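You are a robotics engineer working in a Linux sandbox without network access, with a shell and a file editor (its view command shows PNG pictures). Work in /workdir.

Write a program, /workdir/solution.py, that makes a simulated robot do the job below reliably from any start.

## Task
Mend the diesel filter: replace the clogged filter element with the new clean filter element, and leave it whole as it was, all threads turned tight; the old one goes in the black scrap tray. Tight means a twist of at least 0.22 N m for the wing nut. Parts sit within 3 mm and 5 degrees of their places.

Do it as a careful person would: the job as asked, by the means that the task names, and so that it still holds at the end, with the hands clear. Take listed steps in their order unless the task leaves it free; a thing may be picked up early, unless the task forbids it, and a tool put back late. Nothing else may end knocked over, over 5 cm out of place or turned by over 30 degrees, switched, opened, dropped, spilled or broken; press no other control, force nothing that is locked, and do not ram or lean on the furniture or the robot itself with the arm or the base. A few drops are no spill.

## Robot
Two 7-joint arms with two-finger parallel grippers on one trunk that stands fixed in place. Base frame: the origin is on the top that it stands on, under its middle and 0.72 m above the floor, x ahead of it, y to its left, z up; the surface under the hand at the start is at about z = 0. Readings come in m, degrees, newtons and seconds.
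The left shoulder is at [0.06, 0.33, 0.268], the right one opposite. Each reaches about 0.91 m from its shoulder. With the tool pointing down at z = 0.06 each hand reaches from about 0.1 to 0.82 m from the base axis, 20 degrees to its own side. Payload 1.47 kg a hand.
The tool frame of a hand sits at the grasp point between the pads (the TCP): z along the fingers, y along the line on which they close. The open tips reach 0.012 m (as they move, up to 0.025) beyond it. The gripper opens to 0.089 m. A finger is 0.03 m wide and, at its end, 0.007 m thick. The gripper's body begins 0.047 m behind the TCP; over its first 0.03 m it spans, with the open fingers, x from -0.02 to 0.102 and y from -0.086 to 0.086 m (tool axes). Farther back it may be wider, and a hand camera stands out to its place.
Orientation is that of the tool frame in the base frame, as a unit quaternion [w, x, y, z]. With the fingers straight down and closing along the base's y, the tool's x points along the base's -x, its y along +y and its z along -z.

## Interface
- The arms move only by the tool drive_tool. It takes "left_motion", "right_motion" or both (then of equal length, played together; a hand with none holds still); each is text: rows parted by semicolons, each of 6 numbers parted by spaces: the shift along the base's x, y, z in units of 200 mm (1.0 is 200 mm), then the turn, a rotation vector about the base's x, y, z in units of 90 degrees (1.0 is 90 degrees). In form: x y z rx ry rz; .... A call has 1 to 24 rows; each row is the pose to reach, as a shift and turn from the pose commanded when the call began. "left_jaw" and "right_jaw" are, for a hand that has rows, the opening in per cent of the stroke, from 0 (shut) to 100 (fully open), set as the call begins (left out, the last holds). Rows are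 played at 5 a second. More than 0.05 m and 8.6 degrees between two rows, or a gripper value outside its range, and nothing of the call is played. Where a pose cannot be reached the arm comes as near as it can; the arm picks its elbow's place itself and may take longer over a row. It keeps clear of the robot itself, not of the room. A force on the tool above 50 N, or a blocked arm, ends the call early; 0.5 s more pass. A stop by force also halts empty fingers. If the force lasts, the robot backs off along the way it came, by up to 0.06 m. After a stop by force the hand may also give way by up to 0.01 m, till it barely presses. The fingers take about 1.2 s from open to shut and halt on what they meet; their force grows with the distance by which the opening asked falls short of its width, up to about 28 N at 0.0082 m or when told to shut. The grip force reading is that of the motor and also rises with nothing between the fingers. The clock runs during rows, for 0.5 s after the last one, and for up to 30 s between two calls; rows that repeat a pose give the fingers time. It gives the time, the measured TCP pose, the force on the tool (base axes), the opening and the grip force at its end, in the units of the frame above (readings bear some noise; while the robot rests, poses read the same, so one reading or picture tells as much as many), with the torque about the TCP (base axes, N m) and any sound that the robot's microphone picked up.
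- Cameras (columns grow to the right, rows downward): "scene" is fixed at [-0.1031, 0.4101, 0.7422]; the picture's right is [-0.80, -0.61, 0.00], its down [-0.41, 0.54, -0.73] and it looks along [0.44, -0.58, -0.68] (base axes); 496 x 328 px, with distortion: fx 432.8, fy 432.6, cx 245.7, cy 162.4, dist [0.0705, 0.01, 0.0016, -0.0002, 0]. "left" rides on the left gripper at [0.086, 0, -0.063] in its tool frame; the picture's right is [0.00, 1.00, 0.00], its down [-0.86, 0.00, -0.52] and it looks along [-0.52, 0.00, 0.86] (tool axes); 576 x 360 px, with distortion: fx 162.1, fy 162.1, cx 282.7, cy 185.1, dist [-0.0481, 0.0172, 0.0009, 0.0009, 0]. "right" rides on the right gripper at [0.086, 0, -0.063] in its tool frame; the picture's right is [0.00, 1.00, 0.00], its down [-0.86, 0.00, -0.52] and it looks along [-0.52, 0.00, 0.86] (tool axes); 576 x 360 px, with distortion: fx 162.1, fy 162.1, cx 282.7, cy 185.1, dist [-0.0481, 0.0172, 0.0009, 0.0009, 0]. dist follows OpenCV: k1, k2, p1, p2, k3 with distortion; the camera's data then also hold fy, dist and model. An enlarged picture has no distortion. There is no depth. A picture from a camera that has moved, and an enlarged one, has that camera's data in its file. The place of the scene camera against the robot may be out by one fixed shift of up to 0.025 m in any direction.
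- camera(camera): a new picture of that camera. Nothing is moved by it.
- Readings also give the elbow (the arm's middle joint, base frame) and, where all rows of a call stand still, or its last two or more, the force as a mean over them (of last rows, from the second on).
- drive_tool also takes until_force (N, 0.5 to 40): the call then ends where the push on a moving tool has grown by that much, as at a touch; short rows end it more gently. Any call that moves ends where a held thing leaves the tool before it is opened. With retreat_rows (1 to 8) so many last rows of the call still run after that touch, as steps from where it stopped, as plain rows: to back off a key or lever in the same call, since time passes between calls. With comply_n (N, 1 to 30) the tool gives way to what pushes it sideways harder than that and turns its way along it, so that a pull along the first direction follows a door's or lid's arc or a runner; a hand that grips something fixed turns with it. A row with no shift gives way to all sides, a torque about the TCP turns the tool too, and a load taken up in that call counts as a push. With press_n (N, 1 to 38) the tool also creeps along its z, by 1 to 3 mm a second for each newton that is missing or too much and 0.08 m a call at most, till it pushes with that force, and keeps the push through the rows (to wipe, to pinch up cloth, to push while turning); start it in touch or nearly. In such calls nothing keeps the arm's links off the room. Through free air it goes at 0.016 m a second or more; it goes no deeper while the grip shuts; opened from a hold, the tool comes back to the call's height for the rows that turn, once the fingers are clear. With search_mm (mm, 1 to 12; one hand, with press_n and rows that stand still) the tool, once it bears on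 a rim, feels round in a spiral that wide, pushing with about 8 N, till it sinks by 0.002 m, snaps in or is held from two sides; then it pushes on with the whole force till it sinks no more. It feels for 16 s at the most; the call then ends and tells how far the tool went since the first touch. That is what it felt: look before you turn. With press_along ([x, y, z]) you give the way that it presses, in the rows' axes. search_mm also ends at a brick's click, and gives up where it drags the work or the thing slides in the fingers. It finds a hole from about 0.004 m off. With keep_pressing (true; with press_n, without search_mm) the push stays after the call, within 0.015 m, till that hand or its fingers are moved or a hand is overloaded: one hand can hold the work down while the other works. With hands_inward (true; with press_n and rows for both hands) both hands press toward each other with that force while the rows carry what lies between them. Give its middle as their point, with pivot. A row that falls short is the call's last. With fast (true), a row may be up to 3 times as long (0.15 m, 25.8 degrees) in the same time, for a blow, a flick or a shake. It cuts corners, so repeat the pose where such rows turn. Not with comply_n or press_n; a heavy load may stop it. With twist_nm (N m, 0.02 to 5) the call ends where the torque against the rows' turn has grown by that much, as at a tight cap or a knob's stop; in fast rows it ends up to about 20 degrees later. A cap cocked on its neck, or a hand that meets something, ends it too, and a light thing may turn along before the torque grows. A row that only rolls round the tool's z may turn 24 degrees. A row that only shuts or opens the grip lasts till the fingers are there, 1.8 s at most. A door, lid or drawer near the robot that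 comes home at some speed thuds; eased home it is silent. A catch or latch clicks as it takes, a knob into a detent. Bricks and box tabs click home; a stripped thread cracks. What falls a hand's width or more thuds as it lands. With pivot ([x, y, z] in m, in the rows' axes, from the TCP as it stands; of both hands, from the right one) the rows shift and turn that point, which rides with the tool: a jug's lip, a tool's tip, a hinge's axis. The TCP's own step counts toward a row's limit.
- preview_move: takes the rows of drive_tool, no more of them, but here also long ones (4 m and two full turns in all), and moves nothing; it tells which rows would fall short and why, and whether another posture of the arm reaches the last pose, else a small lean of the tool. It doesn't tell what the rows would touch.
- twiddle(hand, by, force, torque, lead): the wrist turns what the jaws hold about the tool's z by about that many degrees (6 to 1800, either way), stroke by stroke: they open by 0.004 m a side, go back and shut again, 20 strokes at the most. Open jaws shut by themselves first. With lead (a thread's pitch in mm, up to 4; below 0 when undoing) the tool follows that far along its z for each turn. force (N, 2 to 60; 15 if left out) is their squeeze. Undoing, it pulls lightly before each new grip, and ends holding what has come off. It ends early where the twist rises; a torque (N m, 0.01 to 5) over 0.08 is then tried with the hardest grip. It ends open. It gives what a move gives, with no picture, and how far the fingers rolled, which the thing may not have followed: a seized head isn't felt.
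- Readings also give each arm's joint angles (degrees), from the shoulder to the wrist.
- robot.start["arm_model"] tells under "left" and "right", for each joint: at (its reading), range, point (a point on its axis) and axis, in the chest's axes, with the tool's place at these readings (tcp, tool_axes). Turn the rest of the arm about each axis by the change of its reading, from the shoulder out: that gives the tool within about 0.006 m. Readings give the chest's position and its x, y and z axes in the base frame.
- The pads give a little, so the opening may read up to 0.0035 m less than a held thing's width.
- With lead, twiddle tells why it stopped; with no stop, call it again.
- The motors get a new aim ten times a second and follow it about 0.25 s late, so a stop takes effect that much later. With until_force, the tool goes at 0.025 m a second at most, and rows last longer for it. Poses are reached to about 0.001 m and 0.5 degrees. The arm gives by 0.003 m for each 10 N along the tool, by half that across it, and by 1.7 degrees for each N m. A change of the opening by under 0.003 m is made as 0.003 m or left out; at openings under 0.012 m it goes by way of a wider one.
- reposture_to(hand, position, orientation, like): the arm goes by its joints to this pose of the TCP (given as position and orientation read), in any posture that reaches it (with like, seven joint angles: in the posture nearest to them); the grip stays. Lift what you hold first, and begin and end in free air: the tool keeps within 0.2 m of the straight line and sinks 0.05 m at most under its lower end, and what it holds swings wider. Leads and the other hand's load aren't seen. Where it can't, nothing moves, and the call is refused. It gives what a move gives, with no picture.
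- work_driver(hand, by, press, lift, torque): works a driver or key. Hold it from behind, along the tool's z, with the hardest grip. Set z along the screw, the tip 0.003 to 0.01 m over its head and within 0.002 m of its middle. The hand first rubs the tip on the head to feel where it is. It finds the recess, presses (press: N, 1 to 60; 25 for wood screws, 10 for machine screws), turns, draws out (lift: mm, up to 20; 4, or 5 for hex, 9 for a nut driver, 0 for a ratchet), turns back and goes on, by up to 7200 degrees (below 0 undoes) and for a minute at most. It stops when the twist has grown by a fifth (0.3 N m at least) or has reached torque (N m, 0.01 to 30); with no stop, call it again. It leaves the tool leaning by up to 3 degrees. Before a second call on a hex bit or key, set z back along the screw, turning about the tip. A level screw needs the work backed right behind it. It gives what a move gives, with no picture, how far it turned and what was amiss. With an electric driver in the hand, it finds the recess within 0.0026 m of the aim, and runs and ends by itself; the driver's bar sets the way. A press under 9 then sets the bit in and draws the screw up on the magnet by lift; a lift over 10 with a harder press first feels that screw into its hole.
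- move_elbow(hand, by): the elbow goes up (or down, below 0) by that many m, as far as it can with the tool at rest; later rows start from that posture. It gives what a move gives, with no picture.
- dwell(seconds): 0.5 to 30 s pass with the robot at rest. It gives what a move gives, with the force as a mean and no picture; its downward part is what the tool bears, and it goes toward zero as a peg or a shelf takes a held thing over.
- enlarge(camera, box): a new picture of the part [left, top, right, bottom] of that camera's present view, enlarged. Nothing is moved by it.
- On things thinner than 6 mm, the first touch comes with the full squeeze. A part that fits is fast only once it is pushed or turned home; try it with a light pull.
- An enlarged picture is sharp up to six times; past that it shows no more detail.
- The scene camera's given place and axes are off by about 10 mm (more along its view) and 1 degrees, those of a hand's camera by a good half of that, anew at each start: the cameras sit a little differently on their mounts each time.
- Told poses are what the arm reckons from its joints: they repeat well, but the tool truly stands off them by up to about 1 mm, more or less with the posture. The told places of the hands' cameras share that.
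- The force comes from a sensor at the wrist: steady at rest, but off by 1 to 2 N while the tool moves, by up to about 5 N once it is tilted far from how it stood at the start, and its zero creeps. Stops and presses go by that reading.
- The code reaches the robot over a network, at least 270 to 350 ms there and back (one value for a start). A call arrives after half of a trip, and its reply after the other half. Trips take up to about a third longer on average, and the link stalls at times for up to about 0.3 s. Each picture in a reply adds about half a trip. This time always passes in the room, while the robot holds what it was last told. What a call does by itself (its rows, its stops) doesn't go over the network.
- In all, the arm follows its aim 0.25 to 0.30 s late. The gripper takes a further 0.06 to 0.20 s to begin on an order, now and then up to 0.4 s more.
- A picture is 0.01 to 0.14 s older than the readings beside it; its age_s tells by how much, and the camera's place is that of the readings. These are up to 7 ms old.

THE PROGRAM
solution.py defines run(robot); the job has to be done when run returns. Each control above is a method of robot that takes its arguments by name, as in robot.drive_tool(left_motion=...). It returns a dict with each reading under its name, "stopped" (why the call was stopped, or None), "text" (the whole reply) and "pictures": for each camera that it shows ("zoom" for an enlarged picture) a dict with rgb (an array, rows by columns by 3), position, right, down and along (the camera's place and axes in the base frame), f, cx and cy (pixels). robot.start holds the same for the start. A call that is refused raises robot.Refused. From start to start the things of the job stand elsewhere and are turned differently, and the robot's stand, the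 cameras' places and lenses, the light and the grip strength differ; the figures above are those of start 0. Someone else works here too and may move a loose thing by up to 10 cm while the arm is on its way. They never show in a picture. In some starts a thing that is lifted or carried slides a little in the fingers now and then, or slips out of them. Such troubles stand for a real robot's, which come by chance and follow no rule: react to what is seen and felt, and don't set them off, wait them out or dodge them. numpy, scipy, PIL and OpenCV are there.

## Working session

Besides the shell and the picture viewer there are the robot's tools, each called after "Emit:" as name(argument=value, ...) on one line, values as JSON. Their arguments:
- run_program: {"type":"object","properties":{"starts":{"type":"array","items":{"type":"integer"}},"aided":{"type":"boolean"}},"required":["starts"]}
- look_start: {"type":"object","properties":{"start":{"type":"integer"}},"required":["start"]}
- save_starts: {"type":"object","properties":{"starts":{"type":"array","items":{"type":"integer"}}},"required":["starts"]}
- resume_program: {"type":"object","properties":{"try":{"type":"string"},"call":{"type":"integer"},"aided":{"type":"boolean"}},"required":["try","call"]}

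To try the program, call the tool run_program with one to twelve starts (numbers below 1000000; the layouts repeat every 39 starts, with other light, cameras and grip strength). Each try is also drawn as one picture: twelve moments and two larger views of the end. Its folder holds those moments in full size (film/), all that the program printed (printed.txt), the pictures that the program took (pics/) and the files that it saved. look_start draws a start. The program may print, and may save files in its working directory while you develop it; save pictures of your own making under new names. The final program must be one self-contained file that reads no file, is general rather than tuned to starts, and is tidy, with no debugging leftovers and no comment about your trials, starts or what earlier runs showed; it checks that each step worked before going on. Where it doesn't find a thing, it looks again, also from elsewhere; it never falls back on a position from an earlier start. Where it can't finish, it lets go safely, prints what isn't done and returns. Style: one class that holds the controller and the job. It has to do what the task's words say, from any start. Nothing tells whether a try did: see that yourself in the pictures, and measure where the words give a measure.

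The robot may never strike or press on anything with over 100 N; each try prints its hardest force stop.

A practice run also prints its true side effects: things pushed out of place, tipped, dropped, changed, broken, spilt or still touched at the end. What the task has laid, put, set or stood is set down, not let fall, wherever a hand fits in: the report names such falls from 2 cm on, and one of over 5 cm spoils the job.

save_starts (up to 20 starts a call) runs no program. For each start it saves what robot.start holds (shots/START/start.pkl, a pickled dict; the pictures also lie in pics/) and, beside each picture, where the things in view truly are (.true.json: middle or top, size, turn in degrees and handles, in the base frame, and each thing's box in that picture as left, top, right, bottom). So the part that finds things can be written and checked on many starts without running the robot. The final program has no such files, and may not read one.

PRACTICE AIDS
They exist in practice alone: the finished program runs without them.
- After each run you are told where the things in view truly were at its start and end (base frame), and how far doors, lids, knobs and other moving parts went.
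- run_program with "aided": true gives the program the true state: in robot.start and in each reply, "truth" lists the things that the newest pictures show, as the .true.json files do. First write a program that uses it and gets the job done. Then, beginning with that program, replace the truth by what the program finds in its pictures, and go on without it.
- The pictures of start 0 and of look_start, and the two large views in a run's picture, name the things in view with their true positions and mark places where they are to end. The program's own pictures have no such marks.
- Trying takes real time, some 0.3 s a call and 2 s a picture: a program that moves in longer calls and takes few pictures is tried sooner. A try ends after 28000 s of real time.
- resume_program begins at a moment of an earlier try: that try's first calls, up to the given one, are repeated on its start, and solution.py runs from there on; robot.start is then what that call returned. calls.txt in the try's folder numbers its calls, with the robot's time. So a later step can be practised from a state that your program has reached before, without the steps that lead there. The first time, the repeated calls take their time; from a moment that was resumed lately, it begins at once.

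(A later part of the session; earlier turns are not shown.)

```bash
cd /workdir && ls && ls dev src runs | head -120 && cat src/a_head.py
```

```text
dev
pics
runs
shots
solution.py
src
start0
dev:
aided.py
bundle.out
bundle.py
db.py
e1.py
last.sh
layouts.py
lib.py
m.png
mont.py
o
ortho.py
s.png
scenes0.png
scenes12.png
scenes24.png
scenes36.png
shapes.py
sol.py
t1.py
t2.py
t3.py
t4.py
t5.py
t6.py
v.py

runs:
003_start6
004_start0
005_start0
006_start0
007_start0
008_start0
009_start0
010_start2
011_start2
012_start14
012_start2
013_start1
013_start13
013_start14
013_start3
013_start30
013_start32
013_start4
013_start5
013_start7
013_start9
014_start14

src:
a_head.py
b_vision.py
"""Replace the clogged element of the diesel filter.

The filter is a stack on a centre stud: element, brass clamp cup, lid, wing nut. The robot unscrews the nut, lays
nut, lid and cup on the bench, sets the old element in the scrap tray, threads the new element, cup, lid and nut
back on, and tightens the nut against the wrist's torque sensor. Things are found by their colours and measured by
fitting the edges of their shapes to enlarged hand camera pictures. Lengths are in m and angles in degrees.
"""
from types import SimpleNamespace

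import cv2
import numpy as np
from scipy.optimize import least_squares
from scipy.spatial import ConvexHull
from scipy.spatial.transform import Rotation

UP = np.array([0.0, 0.0, 1.0])

# The robot.
SHOULDERS = {"right": np.array([0.06, -0.33, 0.268]), "left": np.array([0.06, 0.33, 0.268])}
SIDES = {"right": 1, "left": -1}
UPPER_ARM, FOREARM, WRIST_OFFSET, HAND_LENGTH = 0.2977, 0.3511, 0.076, 0.2468
LONGEST_REACH = 0.633       # shoulder to wrist, short of the stretched arm
STROKE = 0.0888             # the gripper's full opening
FINGER_TIPS = 0.025         # how far the finger tips reach beyond the TCP
POLE = np.array([(0, 0, 0.03, 0.055), (0.035, 0, 0.1, 0.032), (-0.02, 0, 0.1, 0.035), (-0.09, 0, 0.1, 0.035),
                 (-0.12, 0, 0.79, 0.07)] + [(0.02 - 0.21 * z, 0, z, 0.025) for z in np.arange(0.14, 0.76, 0.035)])
FOLDED_RADIUS, FOLDED_HEIGHT, RESTING_BEARING = 0.2, 0.64, 160

# The job.
STUD_TOP = 0.152
THREAD_START = 0.1425       # where the nut's base rests before the thread takes it
PITCH = 0.00125
TIGHT = 0.38                # N m, well over the 0.22 that is asked
CRUISE = 0.18               # whatever hangs lowest from the hand travels at this height
TALL = 0.275                # the height given to whatever hides the bench, such as the leaflet
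STAND_OFF = 0.045           # a laden hand stays back by this much to see past its load
LOOKOUTS = np.array([(0.30, -0.12, 0.42), (0.27, 0.10, 0.42), (0.34, -0.32, 0.42), (0.22, -0.02, 0.45),
                     (0.44, -0.20, 0.42), (0.26, 0.24, 0.42)])
MAP = np.stack(np.meshgrid(np.arange(-0.3, 1.1, 0.01), np.arange(-1.1, 0.7, 0.01), [0.0], indexing="ij"), -1)[:, :, 0]
SECTION_CELL = 0.00025


# ---------------------------------------------------------------- geometry

def unit(vectors):
    return vectors / (np.linalg.norm(vectors, axis=-1, keepdims=True) + 1e-12)


def wrap(angle):
    return (angle + 180) % 360 - 180


def turn(axis, angle):
    return Rotation.from_rotvec(np.radians(angle) * np.asarray(axis, float)).as_matrix()


def heading(vector):
    return np.degrees(np.arctan2(vector[..., 1], vector[..., 0]))


def direction(angle):
    return np.stack([np.cos(np.radians(angle)), np.sin(np.radians(angle)), np.zeros_like(angle, float)], -1)


def tool_axes(yaw, tilt=0):
    """Fingers down, turned by yaw, then tilted about the closing line (above 0: the camera goes up)."""
    return turn(UP, yaw) @ np.diag([-1.0, 1.0, -1.0]) @ turn((0, 1, 0), tilt)


def yaw_and_tilt(axes):
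    return heading(axes[:, 1]) - 90, np.degrees(np.arctan2(axes[2, 0], -axes[2, 2]))


def roll_at(hand, place, yaw):
    """The roll of the wrist at a pose; it is 0 where the camera stands on the side away from the shoulder."""
    return wrap(heading(place - SHOULDERS[hand]) - 180 - yaw)


def yaw_at(hand, place, roll):
    return heading(place - SHOULDERS[hand]) - 180 - roll


def arm_plane(hand, places, axes):
    """The arm's bearing, and its elbow and wrist (out, up) in the upright plane through the shoulder."""
    flange = places - HAND_LENGTH * axes[..., 2] - SHOULDERS[hand]
    wrist = np.stack([np.hypot(flange[..., 0], flange[..., 1]) - WRIST_OFFSET, flange[..., 2]], -1)
    span = np.linalg.norm(wrist, axis=-1)
    cosine = (UPPER_ARM ** 2 + span ** 2 - FOREARM ** 2) / (2 * UPPER_ARM * span)
    lean = np.arctan2(wrist[..., 0], wrist[..., 1]) - np.arccos(np.clip(cosine, -1, 1))
    return heading(flange), UPPER_ARM * np.stack([np.sin(lean), np.cos(lean)], -1), wrist


def upright_joints(hand, place, yaw):
    """The joint angles for a fingers-down pose with the whole arm in one upright plane."""
    bearing, elbow, wrist = arm_plane(hand, place, tool_axes(yaw))
    shoulder = np.degrees(np.arctan2(*elbow)) - 10.2
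    forearm = np.degrees(np.arctan2(*(wrist - elbow))) + 12.8
    side = SIDES[hand]
    return [side * bearing, shoulder, 0, forearm - shoulder, 0, 180 - forearm, side * roll_at(hand, place, yaw)]


def arm_balls(hand, places, axes):
    """Balls (x, y, z, radius) that cover the arm, for each pose: the first five stay near the shoulder."""
    bearing, elbow, wrist = arm_plane(hand, places, axes)
    out, aside = direction(bearing), direction(bearing - 90 * SIDES[hand])
    origin = 0 * elbow
    forearm = wrist - elbow
    joints = [(origin - (0, 0.21), 0, 0.06), (origin - (0, 0.11), 0, 0.05), (origin, 0, 0.06), (origin, -0.085, 0.052),
              (0.3 * elbow, -0.06, 0.05), (0.65 * elbow, 0, 0.06), (elbow, 0, 0.052), (elbow, 0.075, 0.05),
              (elbow + 0.4 * forearm, 0.01, 0.06), (elbow + 0.75 * forearm, 0.055, 0.045), (wrist, 0.075, 0.04),
              (wrist, 0, 0.045)]
    return np.stack([np.c_[SHOULDERS[hand] + at[:, :1] * out + at[:, 1:] * UP + offset * aside, np.full(len(at), radius)]
                     for at, offset, radius in joints], 1)


def hand_balls(places, axes, gap, load=()):
    """Balls that cover the gripper, its camera and its load, for each pose: the first four are the fingers."""
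    finger = [(gap / 2 + 0.005, 0.008, 0.016), (gap / 2 + 0.012, -0.022, 0.018), (0.045 + gap / 4, -0.055, 0.022),
              (0.02, -0.11, 0.042)]
    balls = np.array([(0, side * y, z, radius) for y, z, radius in finger for side in (-1, 1)]
                     + [(0.086, 0, -0.066, 0.02), (0.06, 0, -0.11, 0.016), (0, 0, -0.18, 0.047), (0, 0, -0.25, 0.047), *load])
    centres = places[:, None] + np.einsum("nij,bj->nbi", axes, balls[:, :3])
    return np.dstack([centres, np.broadcast_to(balls[:, 3], centres.shape[:2])])


def gaps_between(balls, others):
    """For each pose, the least gap between its balls and the others."""
    apart = np.linalg.norm(balls[..., :, None, :3] - others[..., None, :, :3], axis=-1)
    return (apart - balls[..., :, None, 3] - others[..., None, :, 3]).min((-1, -2))


def within_reach(hand, places, axes):
    """The places, drawn in toward the shoulder where the arm could not stretch so far."""
    bearing, _, wrist = arm_plane(hand, places, axes)
    excess = wrist[..., 0] - np.sqrt(np.maximum(LONGEST_REACH ** 2 - wrist[..., 1] ** 2, 0))
    return places - np.maximum(excess, 0)[..., None] * direction(bearing)


# ---------------------------------------------------------------- shapes

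def make_body(profiles, blocks):
    """The edges of a body made of turned profiles (r, z; counter-clockwise) and convex blocks, given in mm."""
    edges, walls, planes = [], [], []
    section = np.zeros((680, 200), np.uint8)
    for profile in profiles:
        line = np.array(profile, float) / 1000
        cv2.fillPoly(section, [np.rint(line / SECTION_CELL).astype(np.int32)], 1)
        sides = np.roll(line, -1, 0) - line
        normals = unit(sides)[:, ::-1] * (1, -1)
        for i, (r, z) in enumerate(line):
            if r > 0:
                out = direction(np.linspace(0, 360, 24 + int(r * 1500), endpoint=False))
                faces = [out * nr + UP * nz for nr, nz in normals[[i - 1, i]]]
                edges.append(np.stack([out * r + UP * z, np.cross(UP, out), *faces], 1))
            if r + abs(sides[i, 0]) > 0 and abs(normals[i, 0]) > 0.1:
                count = int(np.linalg.norm(sides[i]) * 500) + 1
                walls += [[*(line[i] + sides[i] * (k + 0.5) / count), *normals[i]] for k in range(count)]
    for block in blocks:
        hull = ConvexHull(np.array(block, float) / 1000)
        planes.append(np.unique(hull.equations.round(6), axis=0))
        for face, others in enumerate(hull.neighbors):
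            for k, other in enumerate(others):
                n1, n2 = hull.equations[[face, other], :3]
                if face < other and n1 @ n2 < 0.999:
                    a, b = hull.points[np.delete(hull.simplices[face], k)]
                    count = int(np.sqrt(np.linalg.norm(b - a) * 4500)) + 1
                    edges.append([[a + (b - a) * (i + 0.5) / count, unit(b - a), n1, n2] for i in range(count)])
    return SimpleNamespace(edges=np.concatenate(edges), walls=np.reshape(walls, (-1, 4)), planes=planes,
                           section=cv2.erode(section, np.ones((3, 3), np.uint8)))


def make_thing(label, colours, profiles=(), blocks=(), **facts):
    body = make_body(profiles, blocks)
    points = body.edges[:, 0]
    return SimpleNamespace(label=label, colours=colours, profiles=profiles, blocks=blocks, body=body, points=points,
                           radius=np.hypot(points[:, 0], points[:, 1]).max(), height=points[:, 2].max(), **facts)


def slab(half_length, half_width, height):
    return [(x * half_length, y * half_width, z) for x in (-1, 1) for y in (-1, 1) for z in (0, height)]


BOWL = [(0, 8), (8, 8), (33, 20), (38.6, 51.5), (38.6, 53.5), (32, 53.5), (32, 22), (4, 22), (4, 150.7), (3, 152), (0, 152)]
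ELEMENT = [(5.1, 0), (27, 0), (27, 3), (26.3, 3), (26.3, 71), (27, 71), (27, 75), (5.1, 75)]
CUP = [(5, 0), (20, 0), (20, 4), (12, 4), (12, 16), (5, 16)]
LID = [(4.4, 0), (31, 0), (31, 8), (39, 8), (39, 10.5), (34.5, 10.5), (34.5, 58), (34, 65), (29, 72), (15.2, 74),
       (15.2, 89), (4.4, 89)]
HUB = [(4.4, 0), (9, 0), (9, 12), (4.4, 12)]
WING = [(4.6, 12), (15.5, 23), (21, 22.6), (22.7, 14.4), (8.5, 0.2)]

# seat: the height of a part's base on the stud; grip: the TCP over that base; width: the gap between the pads;
# tilts: those at which it can come to rest; waist: the height on its axis, and the width, by which it is taken lying.
THINGS = {
    "filter": make_thing("filter", ("blue", "red"), [BOWL], [slab(85, 60, 7)], tilts=(0,)),
    "tray": make_thing("scrap tray", ("dark",), [], [slab(70, 65, 40)], tilts=(0,)),
    "old": make_thing("clogged element", ("dark",), [ELEMENT], seat=0.022, grip=0.0855, width=0.053,
                      tilts=(0, 90), waist=(0.0375, 0.053)),
    "new": make_thing("clean element", ("yellow", "pale"), [ELEMENT], seat=0.022, grip=0.0855, width=0.053,
                      tilts=(0, 90), waist=(0.042, 0.053)),
    "cup": make_thing("clamp cup", ("yellow",), [CUP], seat=0.097, grip=0.030, width=0.0235,
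                      tilts=(0, 124, 180), waist=(0.003, 0.04)),
    "lid": make_thing("lid", ("red",), [LID], seat=0.046, grip=0.0995, width=0.029,
                      tilts=(0, 95, 180), waist=(0.045, 0.068)),
    "nut": make_thing("wing nut", ("grey",), [HUB], [[(side * x, y, z) for x, z in WING for y in (-1.9, 1.9)] for side in (-1, 1)],
                      seat=0.135, grip=0.0265, width=0.0175, tilts=(0, 90), waist=(0.016, 0.044)),
}


def filter_body(stack):
    """The bowl with the given parts seated on its stud; the nut is left out, as it turns."""
    parts = [THINGS[name] for name in stack if name != "nut"]
    seated = [np.add(profile, (0, 1000 * part.seat)) for part in parts for profile in part.profiles]
    return make_body([BOWL] + seated, THINGS["filter"].blocks)


def middle_of(thing, place, axes):
    return place + axes[:, 2] * thing.height / 2


def is_upright(axes):
    return axes[2, 2] > 0.96


def resting_poses(thing, middle, tilts):
    """The poses in which a thing can rest on the bench with its middle over a point."""
    poses = []
    for tilt in tilts:
        if tilt % 180:
            rolls = (72, 108) if thing.blocks else (0,)
            choices = [turn(UP, yaw) @ turn((0, 1, 0), tilt) @ turn(UP, roll) for yaw in range(0, 360, 15) for roll in rolls]
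        else:
            choices = [turn(UP, yaw) @ turn((0, 1, 0), tilt) for yaw in (range(0, 180, 10) if thing.blocks else (0,))]
        for axes in choices:
            level = middle - axes[:, 2] * thing.height / 2
            poses.append((np.r_[level[:2], -(thing.points @ axes[2]).min()], axes))
    return poses
```

```bash
cd /workdir && cat src/b_vision.py
```

```text
# ---------------------------------------------------------------- pictures

def make_view(picture, tcp, tool, gap, mount):
    view = SimpleNamespace(picture=picture, tcp=tcp, tool=tool, gap=gap, cache={})
    view.size = np.array(picture["rgb"].shape[1::-1])
    view.image = cv2.GaussianBlur(np.sqrt(picture["rgb"].astype(np.float32) / 255), (0, 0), 0.8)
    view.told = Rotation.from_matrix([picture[key] for key in ("right", "down", "along")]).as_matrix()
    return aim(view, mount)


def aim(view, mount):
    """Correct the camera's told pose by its error on the mount: a shift and a rotation vector in its own axes."""
    view.eye = np.array(view.picture["position"]) + mount[:3] @ view.told
    view.axes = Rotation.from_rotvec(mount[3:]).as_matrix() @ view.told
    return view


def project(view, points):
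    seen = (points - view.eye) @ view.axes.T
    x, y = np.moveaxis(seen[..., :2] / np.maximum(seen[..., 2:], 1e-3), -1, 0)
    picture = view.picture
    if picture.get("dist") is not None:
        k1, k2, p1, p2, k3 = picture["dist"]
        r2 = np.minimum(x * x + y * y, 6.0)
        gain = 1 + r2 * (k1 + r2 * (k2 + r2 * k3))
        x, y = x * gain + 2 * p1 * x * y + p2 * (r2 + 2 * x * x), y * gain + p1 * (r2 + 2 * y * y) + 2 * p2 * x * y
    return np.stack([picture["cx"] + picture["f"] * x, picture["cy"] + picture.get("fy", picture["f"]) * y], -1)


def on_level(view, pixel, height):
    """Where the ray through a pixel meets the level plane at that height."""
    picture = view.picture
    lens = np.array([[picture["f"], 0, picture["cx"]], [0, picture.get("fy", picture["f"]), picture["cy"]], [0, 0, 1]])
    dist = None if picture.get("dist") is None else np.array(picture["dist"], float)
    ray = np.r_[cv2.undistortPoints(np.array([[pixel]], float), lens, dist)[0, 0], 1] @ view.axes
    return view.eye + ray * (height - view.eye[2]) / min(ray[2], -1e-3)


def sample(image, pixels):
    pixels = np.clip(pixels, -10, 5000).astype(np.float32)
    return cv2.remap(image, pixels[..., 0], pixels[..., 1], cv2.INTER_LINEAR)


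def square(size):
    return np.ones((size, size), np.uint8)


def colours(view):
    """Masks of the colours in a view, judged against the green of the bench."""
    if "colours" not in view.cache:
        logs = np.log(cv2.GaussianBlur(view.picture["rgb"].astype(np.float32), (0, 0), 0.9) + 4)
        tones = np.dstack([logs[..., 0] - logs[..., 1], logs[..., 2] - logs[..., 1], logs[..., 1]])
        green = (tones[..., 0] + tones[..., 1] < -0.25) & (abs(tones[..., 0] - tones[..., 1]) < 0.4)
        bench_tone = np.median(tones[green], 0) if green.sum() > 500 else (-0.22, -0.22, 4.6)
        red, blue, light = np.moveaxis(tones - bench_tone, -1, 0)
        bench = (red + blue < 0.26) & (abs(red - blue) < 0.3)
        grey = ~bench & (red - blue > -0.45) & (red - blue < 0.6)
        masks = dict(bench=bench, grey=grey, dark=grey & (light < -0.15), pale=grey & (light > 0), blue=blue - red > 0.55,
                     red=(red > 0.85) & (red + blue > 0.3), yellow=(red - blue > 0.65) & (red + blue <= 0.3))
        view.cache["colours"] = {name: mask.astype(np.uint8) for name, mask in masks.items()}
    return view.cache["colours"]


def colour_share(view, thing, place, axes):
    """The share of a thing's outline that is filled with its own colours."""
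    inside = np.zeros(view.size[::-1], np.uint8)
    pixels = np.clip(project(view, thing.points @ axes.T + place), -2000, 2000)
    cv2.fillConvexPoly(inside, cv2.convexHull(pixels.astype(np.int32)), 1)
    return sum((colours(view)[colour] & inside).sum() for colour in thing.colours) / max(inside.sum(), 1)


def patches(view, thing):
    """Where the middle of a thing may be: at patches of its colours, of about its size, with bench round them."""
    masks, found = colours(view), []
    full = max(2 * thing.radius, thing.height) * 2 * thing.radius
    for colour in thing.colours:
        mask = cv2.morphologyEx(masks[colour], cv2.MORPH_CLOSE, square(3))
        count, labels, stats, centres = cv2.connectedComponentsWithStats(mask)
        for label in np.flatnonzero(stats[1:count, cv2.CC_STAT_AREA] >= 10) + 1:
            point = on_level(view, centres[label], 0.005 if colour == "blue" else 0.55 * thing.height)
            area = stats[label, cv2.CC_STAT_AREA] * ((point - view.eye) @ view.axes[2] / view.picture["f"]) ** 2
            if 0.04 * full < area < 2.5 * full and -0.1 < point[0] < 0.85 and -0.85 < point[1] < 0.55:
                patch = (labels == label).astype(np.uint8)
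                ring = cv2.dilate(patch, square(15)) > cv2.dilate(patch, square(7))
                merit = masks["bench"][ring].mean() * min(area / (0.25 * full), 1)
                if merit > 0.03:
                    found.append((merit, point))
    return sorted(found, key=lambda patch: -patch[0])


def bare_bench(view, points):
    return sample(cv2.morphologyEx(colours(view)["bench"], cv2.MORPH_OPEN, square(7)), project(view, points)) > 0


def find_walls(bare):
    """The two walls of the corner, as the square pair of lines that the bench runs along: rows of nx, ny, offset."""
    _, labels, stats, _ = cv2.connectedComponentsWithStats(cv2.morphologyEx(bare.astype(np.uint8), cv2.MORPH_OPEN, square(3)))
    cells = MAP[(labels > 0) & (stats[labels, cv2.CC_STAT_AREA] > 400)][:, :2]
    if len(cells) == 0:
        raise RuntimeError("the bench is not to be seen")

    def corner(angle):
        normals = direction(np.array([angle, angle - 90]))[:, :2]
        depth = cells @ normals.T
        return np.sum(depth > depth.max(0) - 0.025), np.c_[normals, np.sort(depth, 0)[-20] + 0.005]

    return max((corner(angle) for angle in range(-20, 66)), key=lambda found: found[0])[1]


# ---------------------------------------------------------------- fitting shapes to pictures

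def outline(view, body, place, axes):
    """The edges of a body that the view sees: points and directions, in the body's frame."""
    eye = (view.eye - place) @ axes
    points, tangents, n1, n2 = body.edges.transpose(1, 0, 2)
    front1, front2 = (np.sum((eye - points) * normal, 1) > 0 for normal in (n1, n2))
    keep = (front1 != front2) | (front1 & (np.sum(n1 * n2, 1) < 0.8))
    points, tangents = [points[keep]], [tangents[keep]]

    r, z, nr, nz = body.walls.T
    cosine = (nr * r - nz * (eye[2] - z)) / (nr * np.hypot(*eye[:2]) + 1e-12)
    keep = abs(cosine) < 1
    for side in (-1, 1):
        out = direction(heading(eye) + side * np.degrees(np.arccos(cosine[keep])))
        points.append(out * r[keep, None] + UP * z[keep, None])
        tangents.append(UP * nr[keep, None] - out * nz[keep, None])
    points, tangents = np.concatenate(points), np.concatenate(tangents)

    rays = points[:, None] + unit(eye - points)[:, None] * np.geomspace(0.001, 0.14, 40)[:, None]
    rows = np.clip(rays[..., 2] / SECTION_CELL + 0.5, 0, body.section.shape[0] - 1).astype(int)
    columns = np.minimum(np.hypot(rays[..., 0], rays[..., 1]) / SECTION_CELL + 0.5, body.section.shape[1] - 1).astype(int)
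    hidden = (body.section[rows, columns] > 0) & (rays[..., 2] > 0)
    for planes in body.planes:
        hidden |= (rays @ planes[:, :3].T + planes[:, 3]).max(-1) < -0.0002
    x, y, z = np.moveaxis((rays @ axes.T + place - view.tcp) @ view.tool, -1, 0)
    hidden |= (abs(x) < 0.017) & (z < FINGER_TIPS) & (z > -0.06) & (abs(abs(y) - view.gap / 2 - 0.006) < 0.0068)
    pixels = project(view, points @ axes.T + place)
    keep = ~hidden.any(1) & ((pixels > 4) & (pixels < view.size - 5)).all(1)
    return points[keep], tangents[keep]


def seen_edges(view, body, place, axes):
    """The visible edge points of a body, with their pixels and the normals to them in the picture."""
    points, tangents = outline(view, body, place, axes)
    world = points @ axes.T + place
    pixels = project(view, world)
    along = unit(project(view, world + 1e-4 * tangents @ axes.T) - pixels)
    return points, pixels, along[:, ::-1] * (-1, 1)


def edge_field(view, blur):
    """For each pixel, the direction of the colour edge there, as a double-angle vector of length up to 1."""
    if blur not in view.cache:
        gx, gy = (cv2.Sobel(view.image, -1, *order, scale=1 / 8) for order in ((1, 0), (0, 1)))
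        xx, yy, xy = (gx * gx).sum(2), (gy * gy).sum(2), (gx * gy).sum(2)
        view.cache[blur] = cv2.GaussianBlur(np.dstack([xx - yy, 2 * xy]) / (xx + yy + 0.02 ** 2)[..., None], (0, 0), blur)
    return view.cache[blur]


def agreement(view, body, place, axes, shifts=((0, 0, 0),), blur=0.7):
    """How well the picture's edges bear the body out (up to 1), for each shift of its place."""
    points, _, normals = seen_edges(view, body, place, axes)
    if len(points) < 40:
        return np.zeros(len(shifts))
    thin = slice(None, None, 1 + len(points) // 250)
    nx, ny = normals[thin].T
    field = sample(edge_field(view, blur), project(view, points[thin] @ axes.T + place + np.array(shifts)[:, None]))
    return np.mean(field[..., 0] * (nx * nx - ny * ny) + field[..., 1] * 2 * nx * ny, 1)


def match_edges(view, body, place, axes, reach):
    """For each edge point of the body, the picture's edge within so many pixels, with a weight."""
    points, pixels, normals = seen_edges(view, body, place, axes)
    if len(points) == 0:
        return points, pixels, normals, np.zeros(0)
    steps = np.arange(-reach - 1, reach + 1.01, 0.5)
    lines = pixels[:, None] + steps[:, None] * normals[:, None]
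    shades = sum(sample(view.image, lines + k * normals[:, None, ::-1] * (-1, 1)) for k in (-1, 0, 1)) / 3
    slope = np.linalg.norm(shades[:, 2:] - shades[:, :-2], axis=2)
    before, here, after = slope[:, :-2], slope[:, 1:-1], slope[:, 2:]
    merit = np.minimum(here, 0.06) * (here >= before) * (here > after) * np.exp(-(steps[2:-2] / reach) ** 2)
    best = np.arange(len(points)), merit.argmax(1)
    bend = np.maximum(2 * here[best] - before[best] - after[best], 1e-6)
    offset = steps[2:-2][best[1]] + np.clip(0.25 * (after[best] - before[best]) / bend, -0.25, 0.25)
    weight = np.clip((here[best] - 0.008) / 0.03, 0, 1) * (merit[best] > 0)
    return points, pixels + offset[:, None] * normals, normals, weight


def misfit(view, matches, place, axes):
    points, pixels, normals, weight = matches
    return np.sum((project(view, points @ axes.T + place) - pixels) * normals, 1) * weight


def refine(view, body, place, axes, slack, reaches=(4, 3, 2)):
    """Fit a pose to the edges. Slack is how far it may give: along x, y, z in m, and about them in degrees."""
    slack = np.array(slack, float)
    free = np.flatnonzero(slack)

    def moved(x):
        change = np.zeros(6)
        change[free] = x * slack[free]
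        return place + change[:3], Rotation.from_rotvec(change[3:], degrees=True).as_matrix() @ axes

    x = np.zeros(len(free))
    for reach in reaches:
        matches = match_edges(view, body, *moved(x), reach)
        x = least_squares(lambda x: np.r_[misfit(view, matches, *moved(x)), x], x, loss="cauchy", f_scale=reach / 3, max_nfev=12).x
    place, axes = moved(x)
    return SimpleNamespace(place=place, axes=axes, score=agreement(view, body, place, axes)[0])


def locate(view, body, poses, reach, slack, lifts=(0,)):
    """Search round each pose, sideways within reach and at the given lifts, then refine the best finds."""
    pixel = np.linalg.norm(poses[0][0] - view.eye) / view.picture["f"]
    step = max(2 * pixel, reach / 16)
    line = np.arange(-round(reach / step), round(reach / step) + 1) * step
    shifts = np.array([(x, y, z) for x in line for y in line for z in lifts])
    blur = round(max(1.5, 0.6 * step / pixel))
    finds = []
    for place, axes in poses:
        scores = agreement(view, body, place, axes, shifts, blur)
        finds.append((scores.max(), place + shifts[scores.argmax()], axes))
    finds.sort(key=lambda find: -find[0])
    fits = [refine(view, body, place, axes, slack, (2 * blur + 2, 4, 3, 2)) for _, place, axes in finds[:3]]
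    return max(fits, key=lambda fit: fit.score)


def calibrate(views, body, place, axes):
    """The camera's error on its mount, and the pose of a standing body, from several views of that body."""
    fits = [locate(view, body, [(place, axes)], 0.02, (0.02, 0.02, 0.01, 1, 1, 6), (-0.008, 0, 0.008)) for view in views]
    poses = [(fit.place, fit.axes) for fit in fits]
    scale = np.array([0.005] * 3 + [0.01] * 3 + [0.02, 0.02, 10])

    def unpack(x):
        for view in views:
            aim(view, x[:6] * scale[:6])
        return place + np.r_[x[6:8] * scale[6:8], 0], turn(UP, x[8] * scale[8]) @ axes

    def residuals(x, matches):
        pose = unpack(x)
        return np.concatenate([misfit(view, match, *pose) for view, match in zip(views, matches)] + [x])

    x = np.zeros(9)
    for reach in (3, 4, 3, 2):
        matches = [match_edges(view, body, *pose, reach) for view, pose in zip(views, poses)]
        x = least_squares(residuals, x, args=(matches,), loss="cauchy", f_scale=reach / 3, max_nfev=25).x
        poses = [unpack(x)] * len(views)
    score = min(agreement(view, body, *poses[0])[0] for view in views)
    return x[:6] * scale[:6], SimpleNamespace(place=poses[0][0], axes=poses[0][1], score=score)
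```

```bash
cd /workdir && cat dev/aided.py
```

```text
import builtins, pickle, traceback
import numpy as np, cv2
from scipy.spatial.transform import Rotation as Rot
np.set_printoptions(precision=4, suppress=True, linewidth=200)
_log=open('log.txt','w')
def print(*a): builtins.print(*a,file=_log,flush=True)
SH={'right':np.array([0.06,-0.33]),'left':np.array([0.06,0.33])}
def down(yaw): return Rot.from_euler('z',yaw,degrees=True).as_matrix()@np.diag([-1.,1,-1])
def wrap(a): return (a+180)%360-180
PARTS={'nut':('wing nut',0.135,0.027,0.018,0.023),'lid':('filter lid',0.046,0.0995,0.030,0.089),'cup':('brass clamp cup',0.097,0.031,0.024,0.016),
 'old':('clogged filter element',0.022,0.0855,0.053,0.075),'new':('clean filter element',0.022,0.0855,0.054,0.075)}
class Lost(Exception): pass
class J:
    def __init__(s,robot):
        s.r=robot; s.now=dict(robot.start); s.truth={}; s.held=None; s.db=[]; s.seen=set(); s.take(robot.start); s.spots={}
    def take(s,r):
        s.now.update(r)
        for t in r.get('truth') or []:
            o=s.truth.get(t['name'])
            if o and 'centre' in t and np.linalg.norm(np.subtract(o['centre'],t['centre'])[:2])>0.004 and t['name'] not in s.seen: print('  !!MOVED',s.now['clock'],t['name'],o['centre'],o['yaw'],t['centre'],t['yaw'],t['tilt'])
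            s.truth[t['name']]=t
        for k,v in r.items():
            if k in('text','pictures','truth','clock','stopped','arm_model') or k.startswith(('chest','stopped')) or 'times;' in k or 'allow a turn' in k: continue
            if k.split('_',1)[-1] in('position','orientation','contact_force','torque','finger_gap','grip_force','joint angles','elbow','mean force'): continue
            print('  KEY',s.now['clock'],k,v)
        return r
    def pose(s,h='right'):
        q=s.now[h+'_orientation']; return np.array(s.now[h+'_position']),Rot.from_quat([*q[1:],q[0]]).as_matrix()
    def yaw(s,h='right'):
        R=s.pose(h)[1]; return np.degrees(np.arctan2(-R[1,0],-R[0,0]))
    def show(s,tag,h='right'):
        n=s.now
        print(f"{tag:8s} t={n['clock']:.0f} p={np.round(np.array(n[h+'_position'])*1000,1).tolist()} y={s.yaw(h):.1f} F={n[h+'_contact_force']} Tz={n[h+'_torque'][2]} gap={n[h+'_finger_gap']} j={np.round(n[h+'_joint angles'])[[2,6]]}".replace(', ',' '), (n['stopped'] or '')[:110])
    def play(s,rows,jaw=None,h='right',**kw):
        a={h+'_motion':'; '.join(' '.join('%.5f'%v for v in np.r_[r[:3]/0.2,r[3:]/90]) for r in rows)}
        if jaw is not None: a[h+'_jaw']=float(np.clip(jaw/0.0888*100,0,100))
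        r=s.take(s.r.drive_tool(**a,**kw))
        if r['stopped'] and not('as much' in r['stopped'] or 'amount asked' in r['stopped']): print('  STOP',r['clock'],r['stopped'])
        if s.held and jaw is None and s.now['right_finger_gap']<PARTS[s.held][3]-0.006 or (s.held and r['stopped'] and ('left the' in r['stopped'] or 'lost' in r['stopped'] or 'slip' in r['stopped'])): s.show('LOST'); raise Lost()
        return r['stopped']
    def follow(s,way,h='right',**kw):
        for i in range(0,len(way),20):
            p,R=s.pose(h)
            rows=[np.r_[P-p,Rot.from_matrix(Q@R.T).as_rotvec(degrees=True)] for P,Q in way[i:i+20]]
            st=s.play(rows+rows[-1:],h=h,**kw)
            if st: return st
    def polar(s,P,h='right'):
        d=P[:2]-SH[h]; return np.hypot(*d),np.degrees(np.arctan2(d[1],d[0]))
    def travel(s,P,yaw,h='right',**kw):
        P=np.array(P); p=s.pose(h)[0]; r0,a0=s.polar(p,h); r1,a1=s.polar(P,h)
        j=s.now[h+'_joint angles'][6]*(1 if h=='right' else -1)
        w0=j+wrap(a0-180-s.yaw(h)-j); w1=wrap(a1-180-yaw)
        n=int(max(np.linalg.norm([r1-r0,np.radians(a1-a0)*max(r0,r1),P[2]-p[2]])/0.035,abs(a1-w1-a0+w0)/7.5))+1
        way=[]
        for t in np.arange(1,n+1)/n:
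            r,a,z,w=(1-t)*np.array([r0,a0,p[2],w0])+t*np.array([r1,a1,P[2],w1])
            way.append((np.r_[SH[h]+r*np.array([np.cos(np.radians(a)),np.sin(np.radians(a))]),z],down(a-180-w)))
        s.follow(way,h,**kw)
        if np.linalg.norm(s.pose(h)[0]-P)>0.004: s.show('SHORT',h); print(P,yaw,s.now[h+'_joint angles'])
        if h=='right' and abs(s.now['right_joint angles'][4])>12 and s.now['clock']>30: print('  posture',s.now['right_joint angles'])
    def line(s,P,step=0.03,**kw):
        p,R=s.pose(); n=int(np.linalg.norm(P-p)/step)+1; Q=down(s.yaw())
        st=s.follow([(p+(P-p)*(i+1)/n,Q) for i in range(n)],**kw)
        if not st and np.linalg.norm(s.pose()[0]-P)>0.004: s.show('SHORT'); print(P,s.now['right_joint angles'])
        return st
    def at(s,xy,z,**kw): return s.line(np.r_[xy[:2],z],**kw)
    def settle(s,xy,z,tol=0.00025):
        for k in range(3):
            if np.linalg.norm(s.pose()[0]-np.r_[xy[:2],z])<tol: break
            s.at(xy,z)
    def jaw(s,g): s.play([np.zeros(6)]*2,g)
    def keep(s,tag,r,pic):
        s.take({'truth':r.get('truth')})
        d={k:v for k,v in pic.items() if k!='rgb'}; d.update(tag=tag,img=cv2.imencode('.png',pic['rgb'])[1],pose=s.pose(),gap=s.now['right_finger_gap'],truth=dict(s.truth),held=s.held,t=s.now['clock']); s.db.append(d)
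    def pic(s,tag,cam='right'):
        r=s.r.camera(camera=cam); s.keep(tag,r,r['pictures'][cam])
    def zoom(s,tag,P,k):
        p,R=s.pose(); v=R.T@(np.array(P)-p)-[0.086,0,-0.063]; z=v@[-0.517,0,0.856]
        u=282.7+162.1*v[1]/z; w=185+162.1*(v@[-0.856,0,-0.517])/z; W,H=576/k,360/k
        l=np.clip(u-W/2,0,576-W); t=np.clip(w-H/2,0,360-H)
        r=s.r.enlarge(camera='right',box=[int(b) for b in (l,t,l+W,t+H)]); s.keep(tag,r,r['pictures']['zoom'])
    def T(s,n): return np.array(s.truth[n]['centre'])
    def wyaw(s,P,w): return s.polar(np.array(P))[1]-180-w
    def obstacles(s,skip=None):
        o=[(0,0,0.06,0.12),(-0.03,0,0.04,0.25),(0.06,0.33,0.075,0.35),(0.06,-0.33,0.075,0.35)]
        b=s.T('filter bowl'); t=s.T('black scrap tray')
        if skip!='bowl': o+=[(*b[:2],0.1,0.04),(*b[:2],0.04,0.16)]
        if skip!='tray': o+=[(*t[:2],0.095,0.04)]
        l=s.truth['leaflet']; a=np.radians(l['yaw']); u=np.array([np.cos(a),np.sin(a)]); n=np.array([-u[1],u[0]])
        for k in np.linspace(-0.2,0.2,15):
            for d,hh in((-0.08,0.08),(-0.05,0.17),(-0.01,0.27),(0.06,0.2)): o.append((*(l['centre'][:2]+k*u+d*n),0.02,hh))
        for k,v in s.spots.items():
            if k!=skip: o.append((*v[:2],0.038 if k=='lid' else 0.027,PARTS[k][4]))
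        return np.array(o)
    def best_yaw(s,P,skip,prefer=None):
        o=s.obstacles(skip); best=None
        sp=np.array([(0,y,z,r) for y,z,r in((.04,0.005,.018),(.05,-.03,.02),(.065,-.06,.022),(-.04,0.005,.018),(-.05,-.03,.02),(-.065,-.06,.022),(0,-.1,.045),(0,-.2,.05))]+[(.086,0,-.065,.022),(.06,0,-.11,.015)])
        for w in range(-140,141,10):
            y=s.wyaw(P,w); c=P+sp[:,:3]@down(y).T
            d=np.hypot(np.maximum(np.linalg.norm(c[:,None,:2]-o[None,:,:2],axis=2)-o[:,2],0),np.maximum(c[:,None,2]-o[:,3],0))-sp[:,3:]
            sc=min(d.min(),0.035)-abs(w)*3e-5
            if best is None or sc>best[0]: best=(sc,y)
        return best[1]
    def spot(s,k):
        o=s.obstacles(); g=np.array([(x,y) for x in np.arange(0.13,0.5,0.01) for y in np.arange(-0.45,0.3,0.01)])
        d=(np.linalg.norm(g[:,None]-o[None,:,:2],axis=2)-o[:,2]-np.where(o[:,3]>0.06,0.04,0)).min(1)
        r=np.linalg.norm(g-SH['right'],axis=1)
        sc=np.minimum(d,0.06)-0.1*np.linalg.norm(g-s.T('filter bowl')[:2],axis=1)-((r<0.23)|(r>0.56))
        return g[sc.argmax()]
    def rise(s,z):
        p=s.pose()[0]; r,a=s.polar(p)
        if r>0.63:
            s.at(p,max(p[2],0.13)); s.travel(np.r_[SH['right']+(p[:2]-SH['right'])*0.62/r,z],s.yaw())
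        elif p[2]<z: s.at(p,z)
    def inhand(s,k,tag):
        p,R=s.pose(); _,seat,gz,wd,H=PARTS[k]
        s.zoom(tag+':'+k,p+[0,0,-gz+H*0.7],{'nut':4,'cup':4}.get(k,2.2))
        t=s.truth[PARTS[k][0]]; off=R.T@(np.array(t['centre'])-p)
        print('   inhand',tag,k,np.round((off-[0,0,gz-H/2])*1000,1),t['tilt'],s.now['right_finger_gap']); return np.array(t['centre'])-p
    def stud(s,tag,k=3):
        b=s.T('filter bowl'); s.zoom('stud:'+tag,[b[0],b[1],0.11],k); return s.T('filter bowl')[:2]
    def park(s,k,P=None,floor=0):
        _,seat,gz,wd,H=PARTS[k]; s.seen.add(PARTS[k][0])
        s.inhand(k,'lifted')
        skip='tray' if P is not None else None
        if P is None: P=s.spot(k)
        y=s.best_yaw(np.r_[P,gz+floor],skip)
        s.travel(np.r_[P,0.172+gz],y); s.pic('over:'+k)
        if skip: P=s.T('black scrap tray')[:2]
        s.at(P,floor+gz+0.05); s.inhand(k,'down'); s.at(P,floor+gz+0.015); s.at(P,floor+gz-0.006,step=0.002,until_force=2.5); s.show('set '+k)
        s.held=None; s.jaw(wd+0.02); s.spots[k]=P; s.at(P,gz+floor+0.05); s.zoom('table:'+k,np.r_[P,floor+H*0.6],3); s.seen.discard(PARTS[k][0]); s.rise(0.21)
    def off_stud(s,k):
        _,seat,gz,wd,H=PARTS[k]
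        for i in range(3):
            b=s.T('filter bowl')[:2]; s.travel(np.r_[b,0.21],s.wyaw(b,0),jaw=wd+0.02)
            if np.linalg.norm(s.stud(k)-b)<0.003: break
        s.at(b,seat+gz+0.03); s.at(b,seat+gz,step=0.004,until_force=3); s.settle(b,seat+gz); s.jaw(0); s.held=k; s.seen.add(PARTS[k][0]); s.show('grip '+k); s.inhand(k,'grip')
        s.at(b,seat+gz+0.01,step=0.004); s.at(b,0.172+gz,step=0.015)
    def pick(s,k):
        n,seat,gz,wd,H=PARTS[k]
        for i in range(5):
            P=s.T(n)[:2]; s.spots[k]=P; y=s.best_yaw(np.r_[P,gz],k); r,a=s.polar(P)
            Q=SH['right']+(P-SH['right'])*min(1,0.64/r)
            s.travel(np.r_[Q,0.21],y,jaw=wd+0.025); s.pic('find:'+k)
            if np.linalg.norm(s.T(n)[:2]-P)>0.004: continue
            s.at(P,H+0.05); s.zoom('table:'+k,np.r_[P,H*0.6],3); s.pic('near:'+k)
            if np.linalg.norm(s.T(n)[:2]-P)>0.004: s.rise(0.21); continue
            s.at(P,gz,step=0.004,until_force=3); s.settle(P,gz); s.zoom('between:'+k,np.r_[P,H*0.6],3)
            if np.linalg.norm(s.T(n)[:2]-P)<0.004: break
            s.rise(0.21)
        s.jaw(0); s.held=k; s.seen.add(n); s.show('grip '+k); del s.spots[k]; s.inhand(k,'grip'); s.rise(0.172+gz)
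    def on_stud(s,k,w=0):
        n,seat,gz,wd,H=PARTS[k]
        if k=='nut': seat=0.1425
        for i in range(3):
            b=s.T('filter bowl')[:2]; y=s.wyaw(b,w); s.travel(np.r_[b-down(y)[:2,0]*0.045,0.172+gz],y)
            if np.linalg.norm(s.stud('put'+k)-b)<0.003: break
        off=s.inhand(k,'put'); b0=b-off[:2]; b=b0
        s.at(b,0.172+gz); s.at(b,0.157+gz); s.settle(b,0.156+gz)
        for i in range(8):
            z=s.pose()[0][2]
            st=s.at(b,0.146+gz,step=0.001,until_force=2) if z>0.148+gz else None
            if not st: st=s.at(b,seat+gz-0.004,step=0.003,until_force=3)
            z=s.pose()[0][2]
            if z<seat+gz+0.002: break
            s.show('blocked'); b=b0+0.001*(1+i//6)*np.array([np.cos(i*2.1+i//3),np.sin(i*2.1+i//3)]); s.at(s.pose()[0],z+0.003); s.settle(b,z+0.003)
        s.show('on '+k); s.inhand(k,'on')
        if k!='nut': s.held=None; s.jaw(wd+0.02); s.at(b,0.21); s.stud('after'+k); s.seen.discard(n)
    def stroke(s,ang,dz,jaw,wait,n=8,tail=(),**kw):
        return s.play([np.zeros(6)]*wait+[np.r_[0,0,dz,0,0,ang]*(i+1)/n for i in range(n)]+[np.r_[0,0,dz+t,0,0,ang] for t in tail],jaw,**kw)
    def job(s):
        s.travel(np.r_[s.pose('left')[0][:2],0.42],s.yaw('left'),'left'); s.travel([0.06,0.63,0.44],-90+np.clip(-s.now['left_joint angles'][6],-130,130)*-1,'left'); s.travel([-0.27,0.56,0.44],-35-np.clip(-s.now['left_joint angles'][6],-130,130),'left'); print(s.now['left_joint angles'])
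        s.at(s.pose()[0],0.42)
        for P in ([0.33,-0.33,0.42],[0.28,0.08,0.42],[0.3,-0.12,0.42]): s.travel(P,180); s.pic('survey'); print(s.now['right_joint angles'])
        s.take(s.r.move_elbow(hand='right',by=0.1)); print('elbow',s.now['right_joint angles'])
        s.pic('scene','scene'); s.spots['new']=s.T('clean filter element')[:2]
        for dx,dy,z,w in((0,0,0.3,0),(0.03,0.07,0.22,0),(0,0,0.2,90),(0,0,0.2,0),(0.03,-0.05,0.2,-45),(0,0,0.2,-90)):
            b=s.T('filter bowl')[:2]; y=s.wyaw(b,w); s.travel(np.r_[b-down(y)[:2,:2]@[dx,dy],z],y); s.stud('cal',2.6)
        b=s.T('filter bowl')[:2]; w=(s.polar(b)[1]-180-s.truth['wing nut']['yaw'])%180
        if w>135: w-=180
        s.travel(np.r_[b,0.2],s.wyaw(b,w),jaw=0.058); b=s.stud('nut'); s.at(b,0.162,step=0.004,until_force=3); s.settle(b,0.162)
        s.stroke(w+90,0,0,4,n=12); s.seen.add('wing nut'); z=0.1622
        for k in range(16):
            s.stroke(-180,0,0.056,1); s.settle(b,z,0.0005); z+=0.000625
            s.stroke(180,0.000625,0,1,tail=[0.0015]*3 if k>8 else [0]*2); f=s.now['right_mean force']
            if k%4==0: s.show('un%d'%k)
            if f[2]>-1.2 and k>8: break
        s.show('free%d'%k); s.held='nut'; s.at(b,0.2,step=0.004,until_force=5); s.park('nut')
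        s.off_stud('lid'); s.park('lid'); s.off_stud('cup'); s.park('cup'); s.off_stud('old'); s.park('old',s.T('black scrap tray')[:2],0.004)
        for k in('new','cup','lid'): s.pick(k); s.on_stud(k)
        n=s.truth['wing nut']['yaw']; s.best_yaw=lambda P,k:min((n,n+180),key=lambda y:abs(wrap(s.polar(P)[1]-180-y)))
        s.pick('nut'); s.on_stud('nut',-90); s.held=None; z=s.pose()[0][2]; b=s.T('filter bowl')[:2]; print('DONE'); return
        for k in range(16):
            if s.stroke(-180,-0.000625,0,4,n=12,twist_nm=0.25) and k>9: break
            z-=0.000625; s.stroke(180,0,0.058,3); s.settle(b,z)
        s.show('snug%d'%k)
        for k in range(20):
            t=[]
            for i in range(5): s.take(s.r.dwell(seconds=0.5)); t.append(s.now['right_torque'][2])
            print('  torque',round(s.yaw(),1),t,round(np.mean(t),2))
            if np.mean(t)>0.4: break
            s.stroke(-4,0,None,0,n=2)
        s.jaw(0.058); s.at(b,0.21); s.stud('end'); s.at(b,0.3); print('DONE')
def run(robot):
    j=J(robot)
    try: j.job()
    except Lost:
        j.take(robot.dwell(seconds=2)); j.pic('lost'); j.held=None; j.rise(0.3); j.pic('lost'); j.pic('lost','scene')
        for t in j.truth.values(): print('   ',t['name'],t.get('centre'),t['yaw'],t.get('tilt'))
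    except Exception: print(traceback.format_exc()[-300:])
    pickle.dump(j.db,open('db.pkl','wb'))
```

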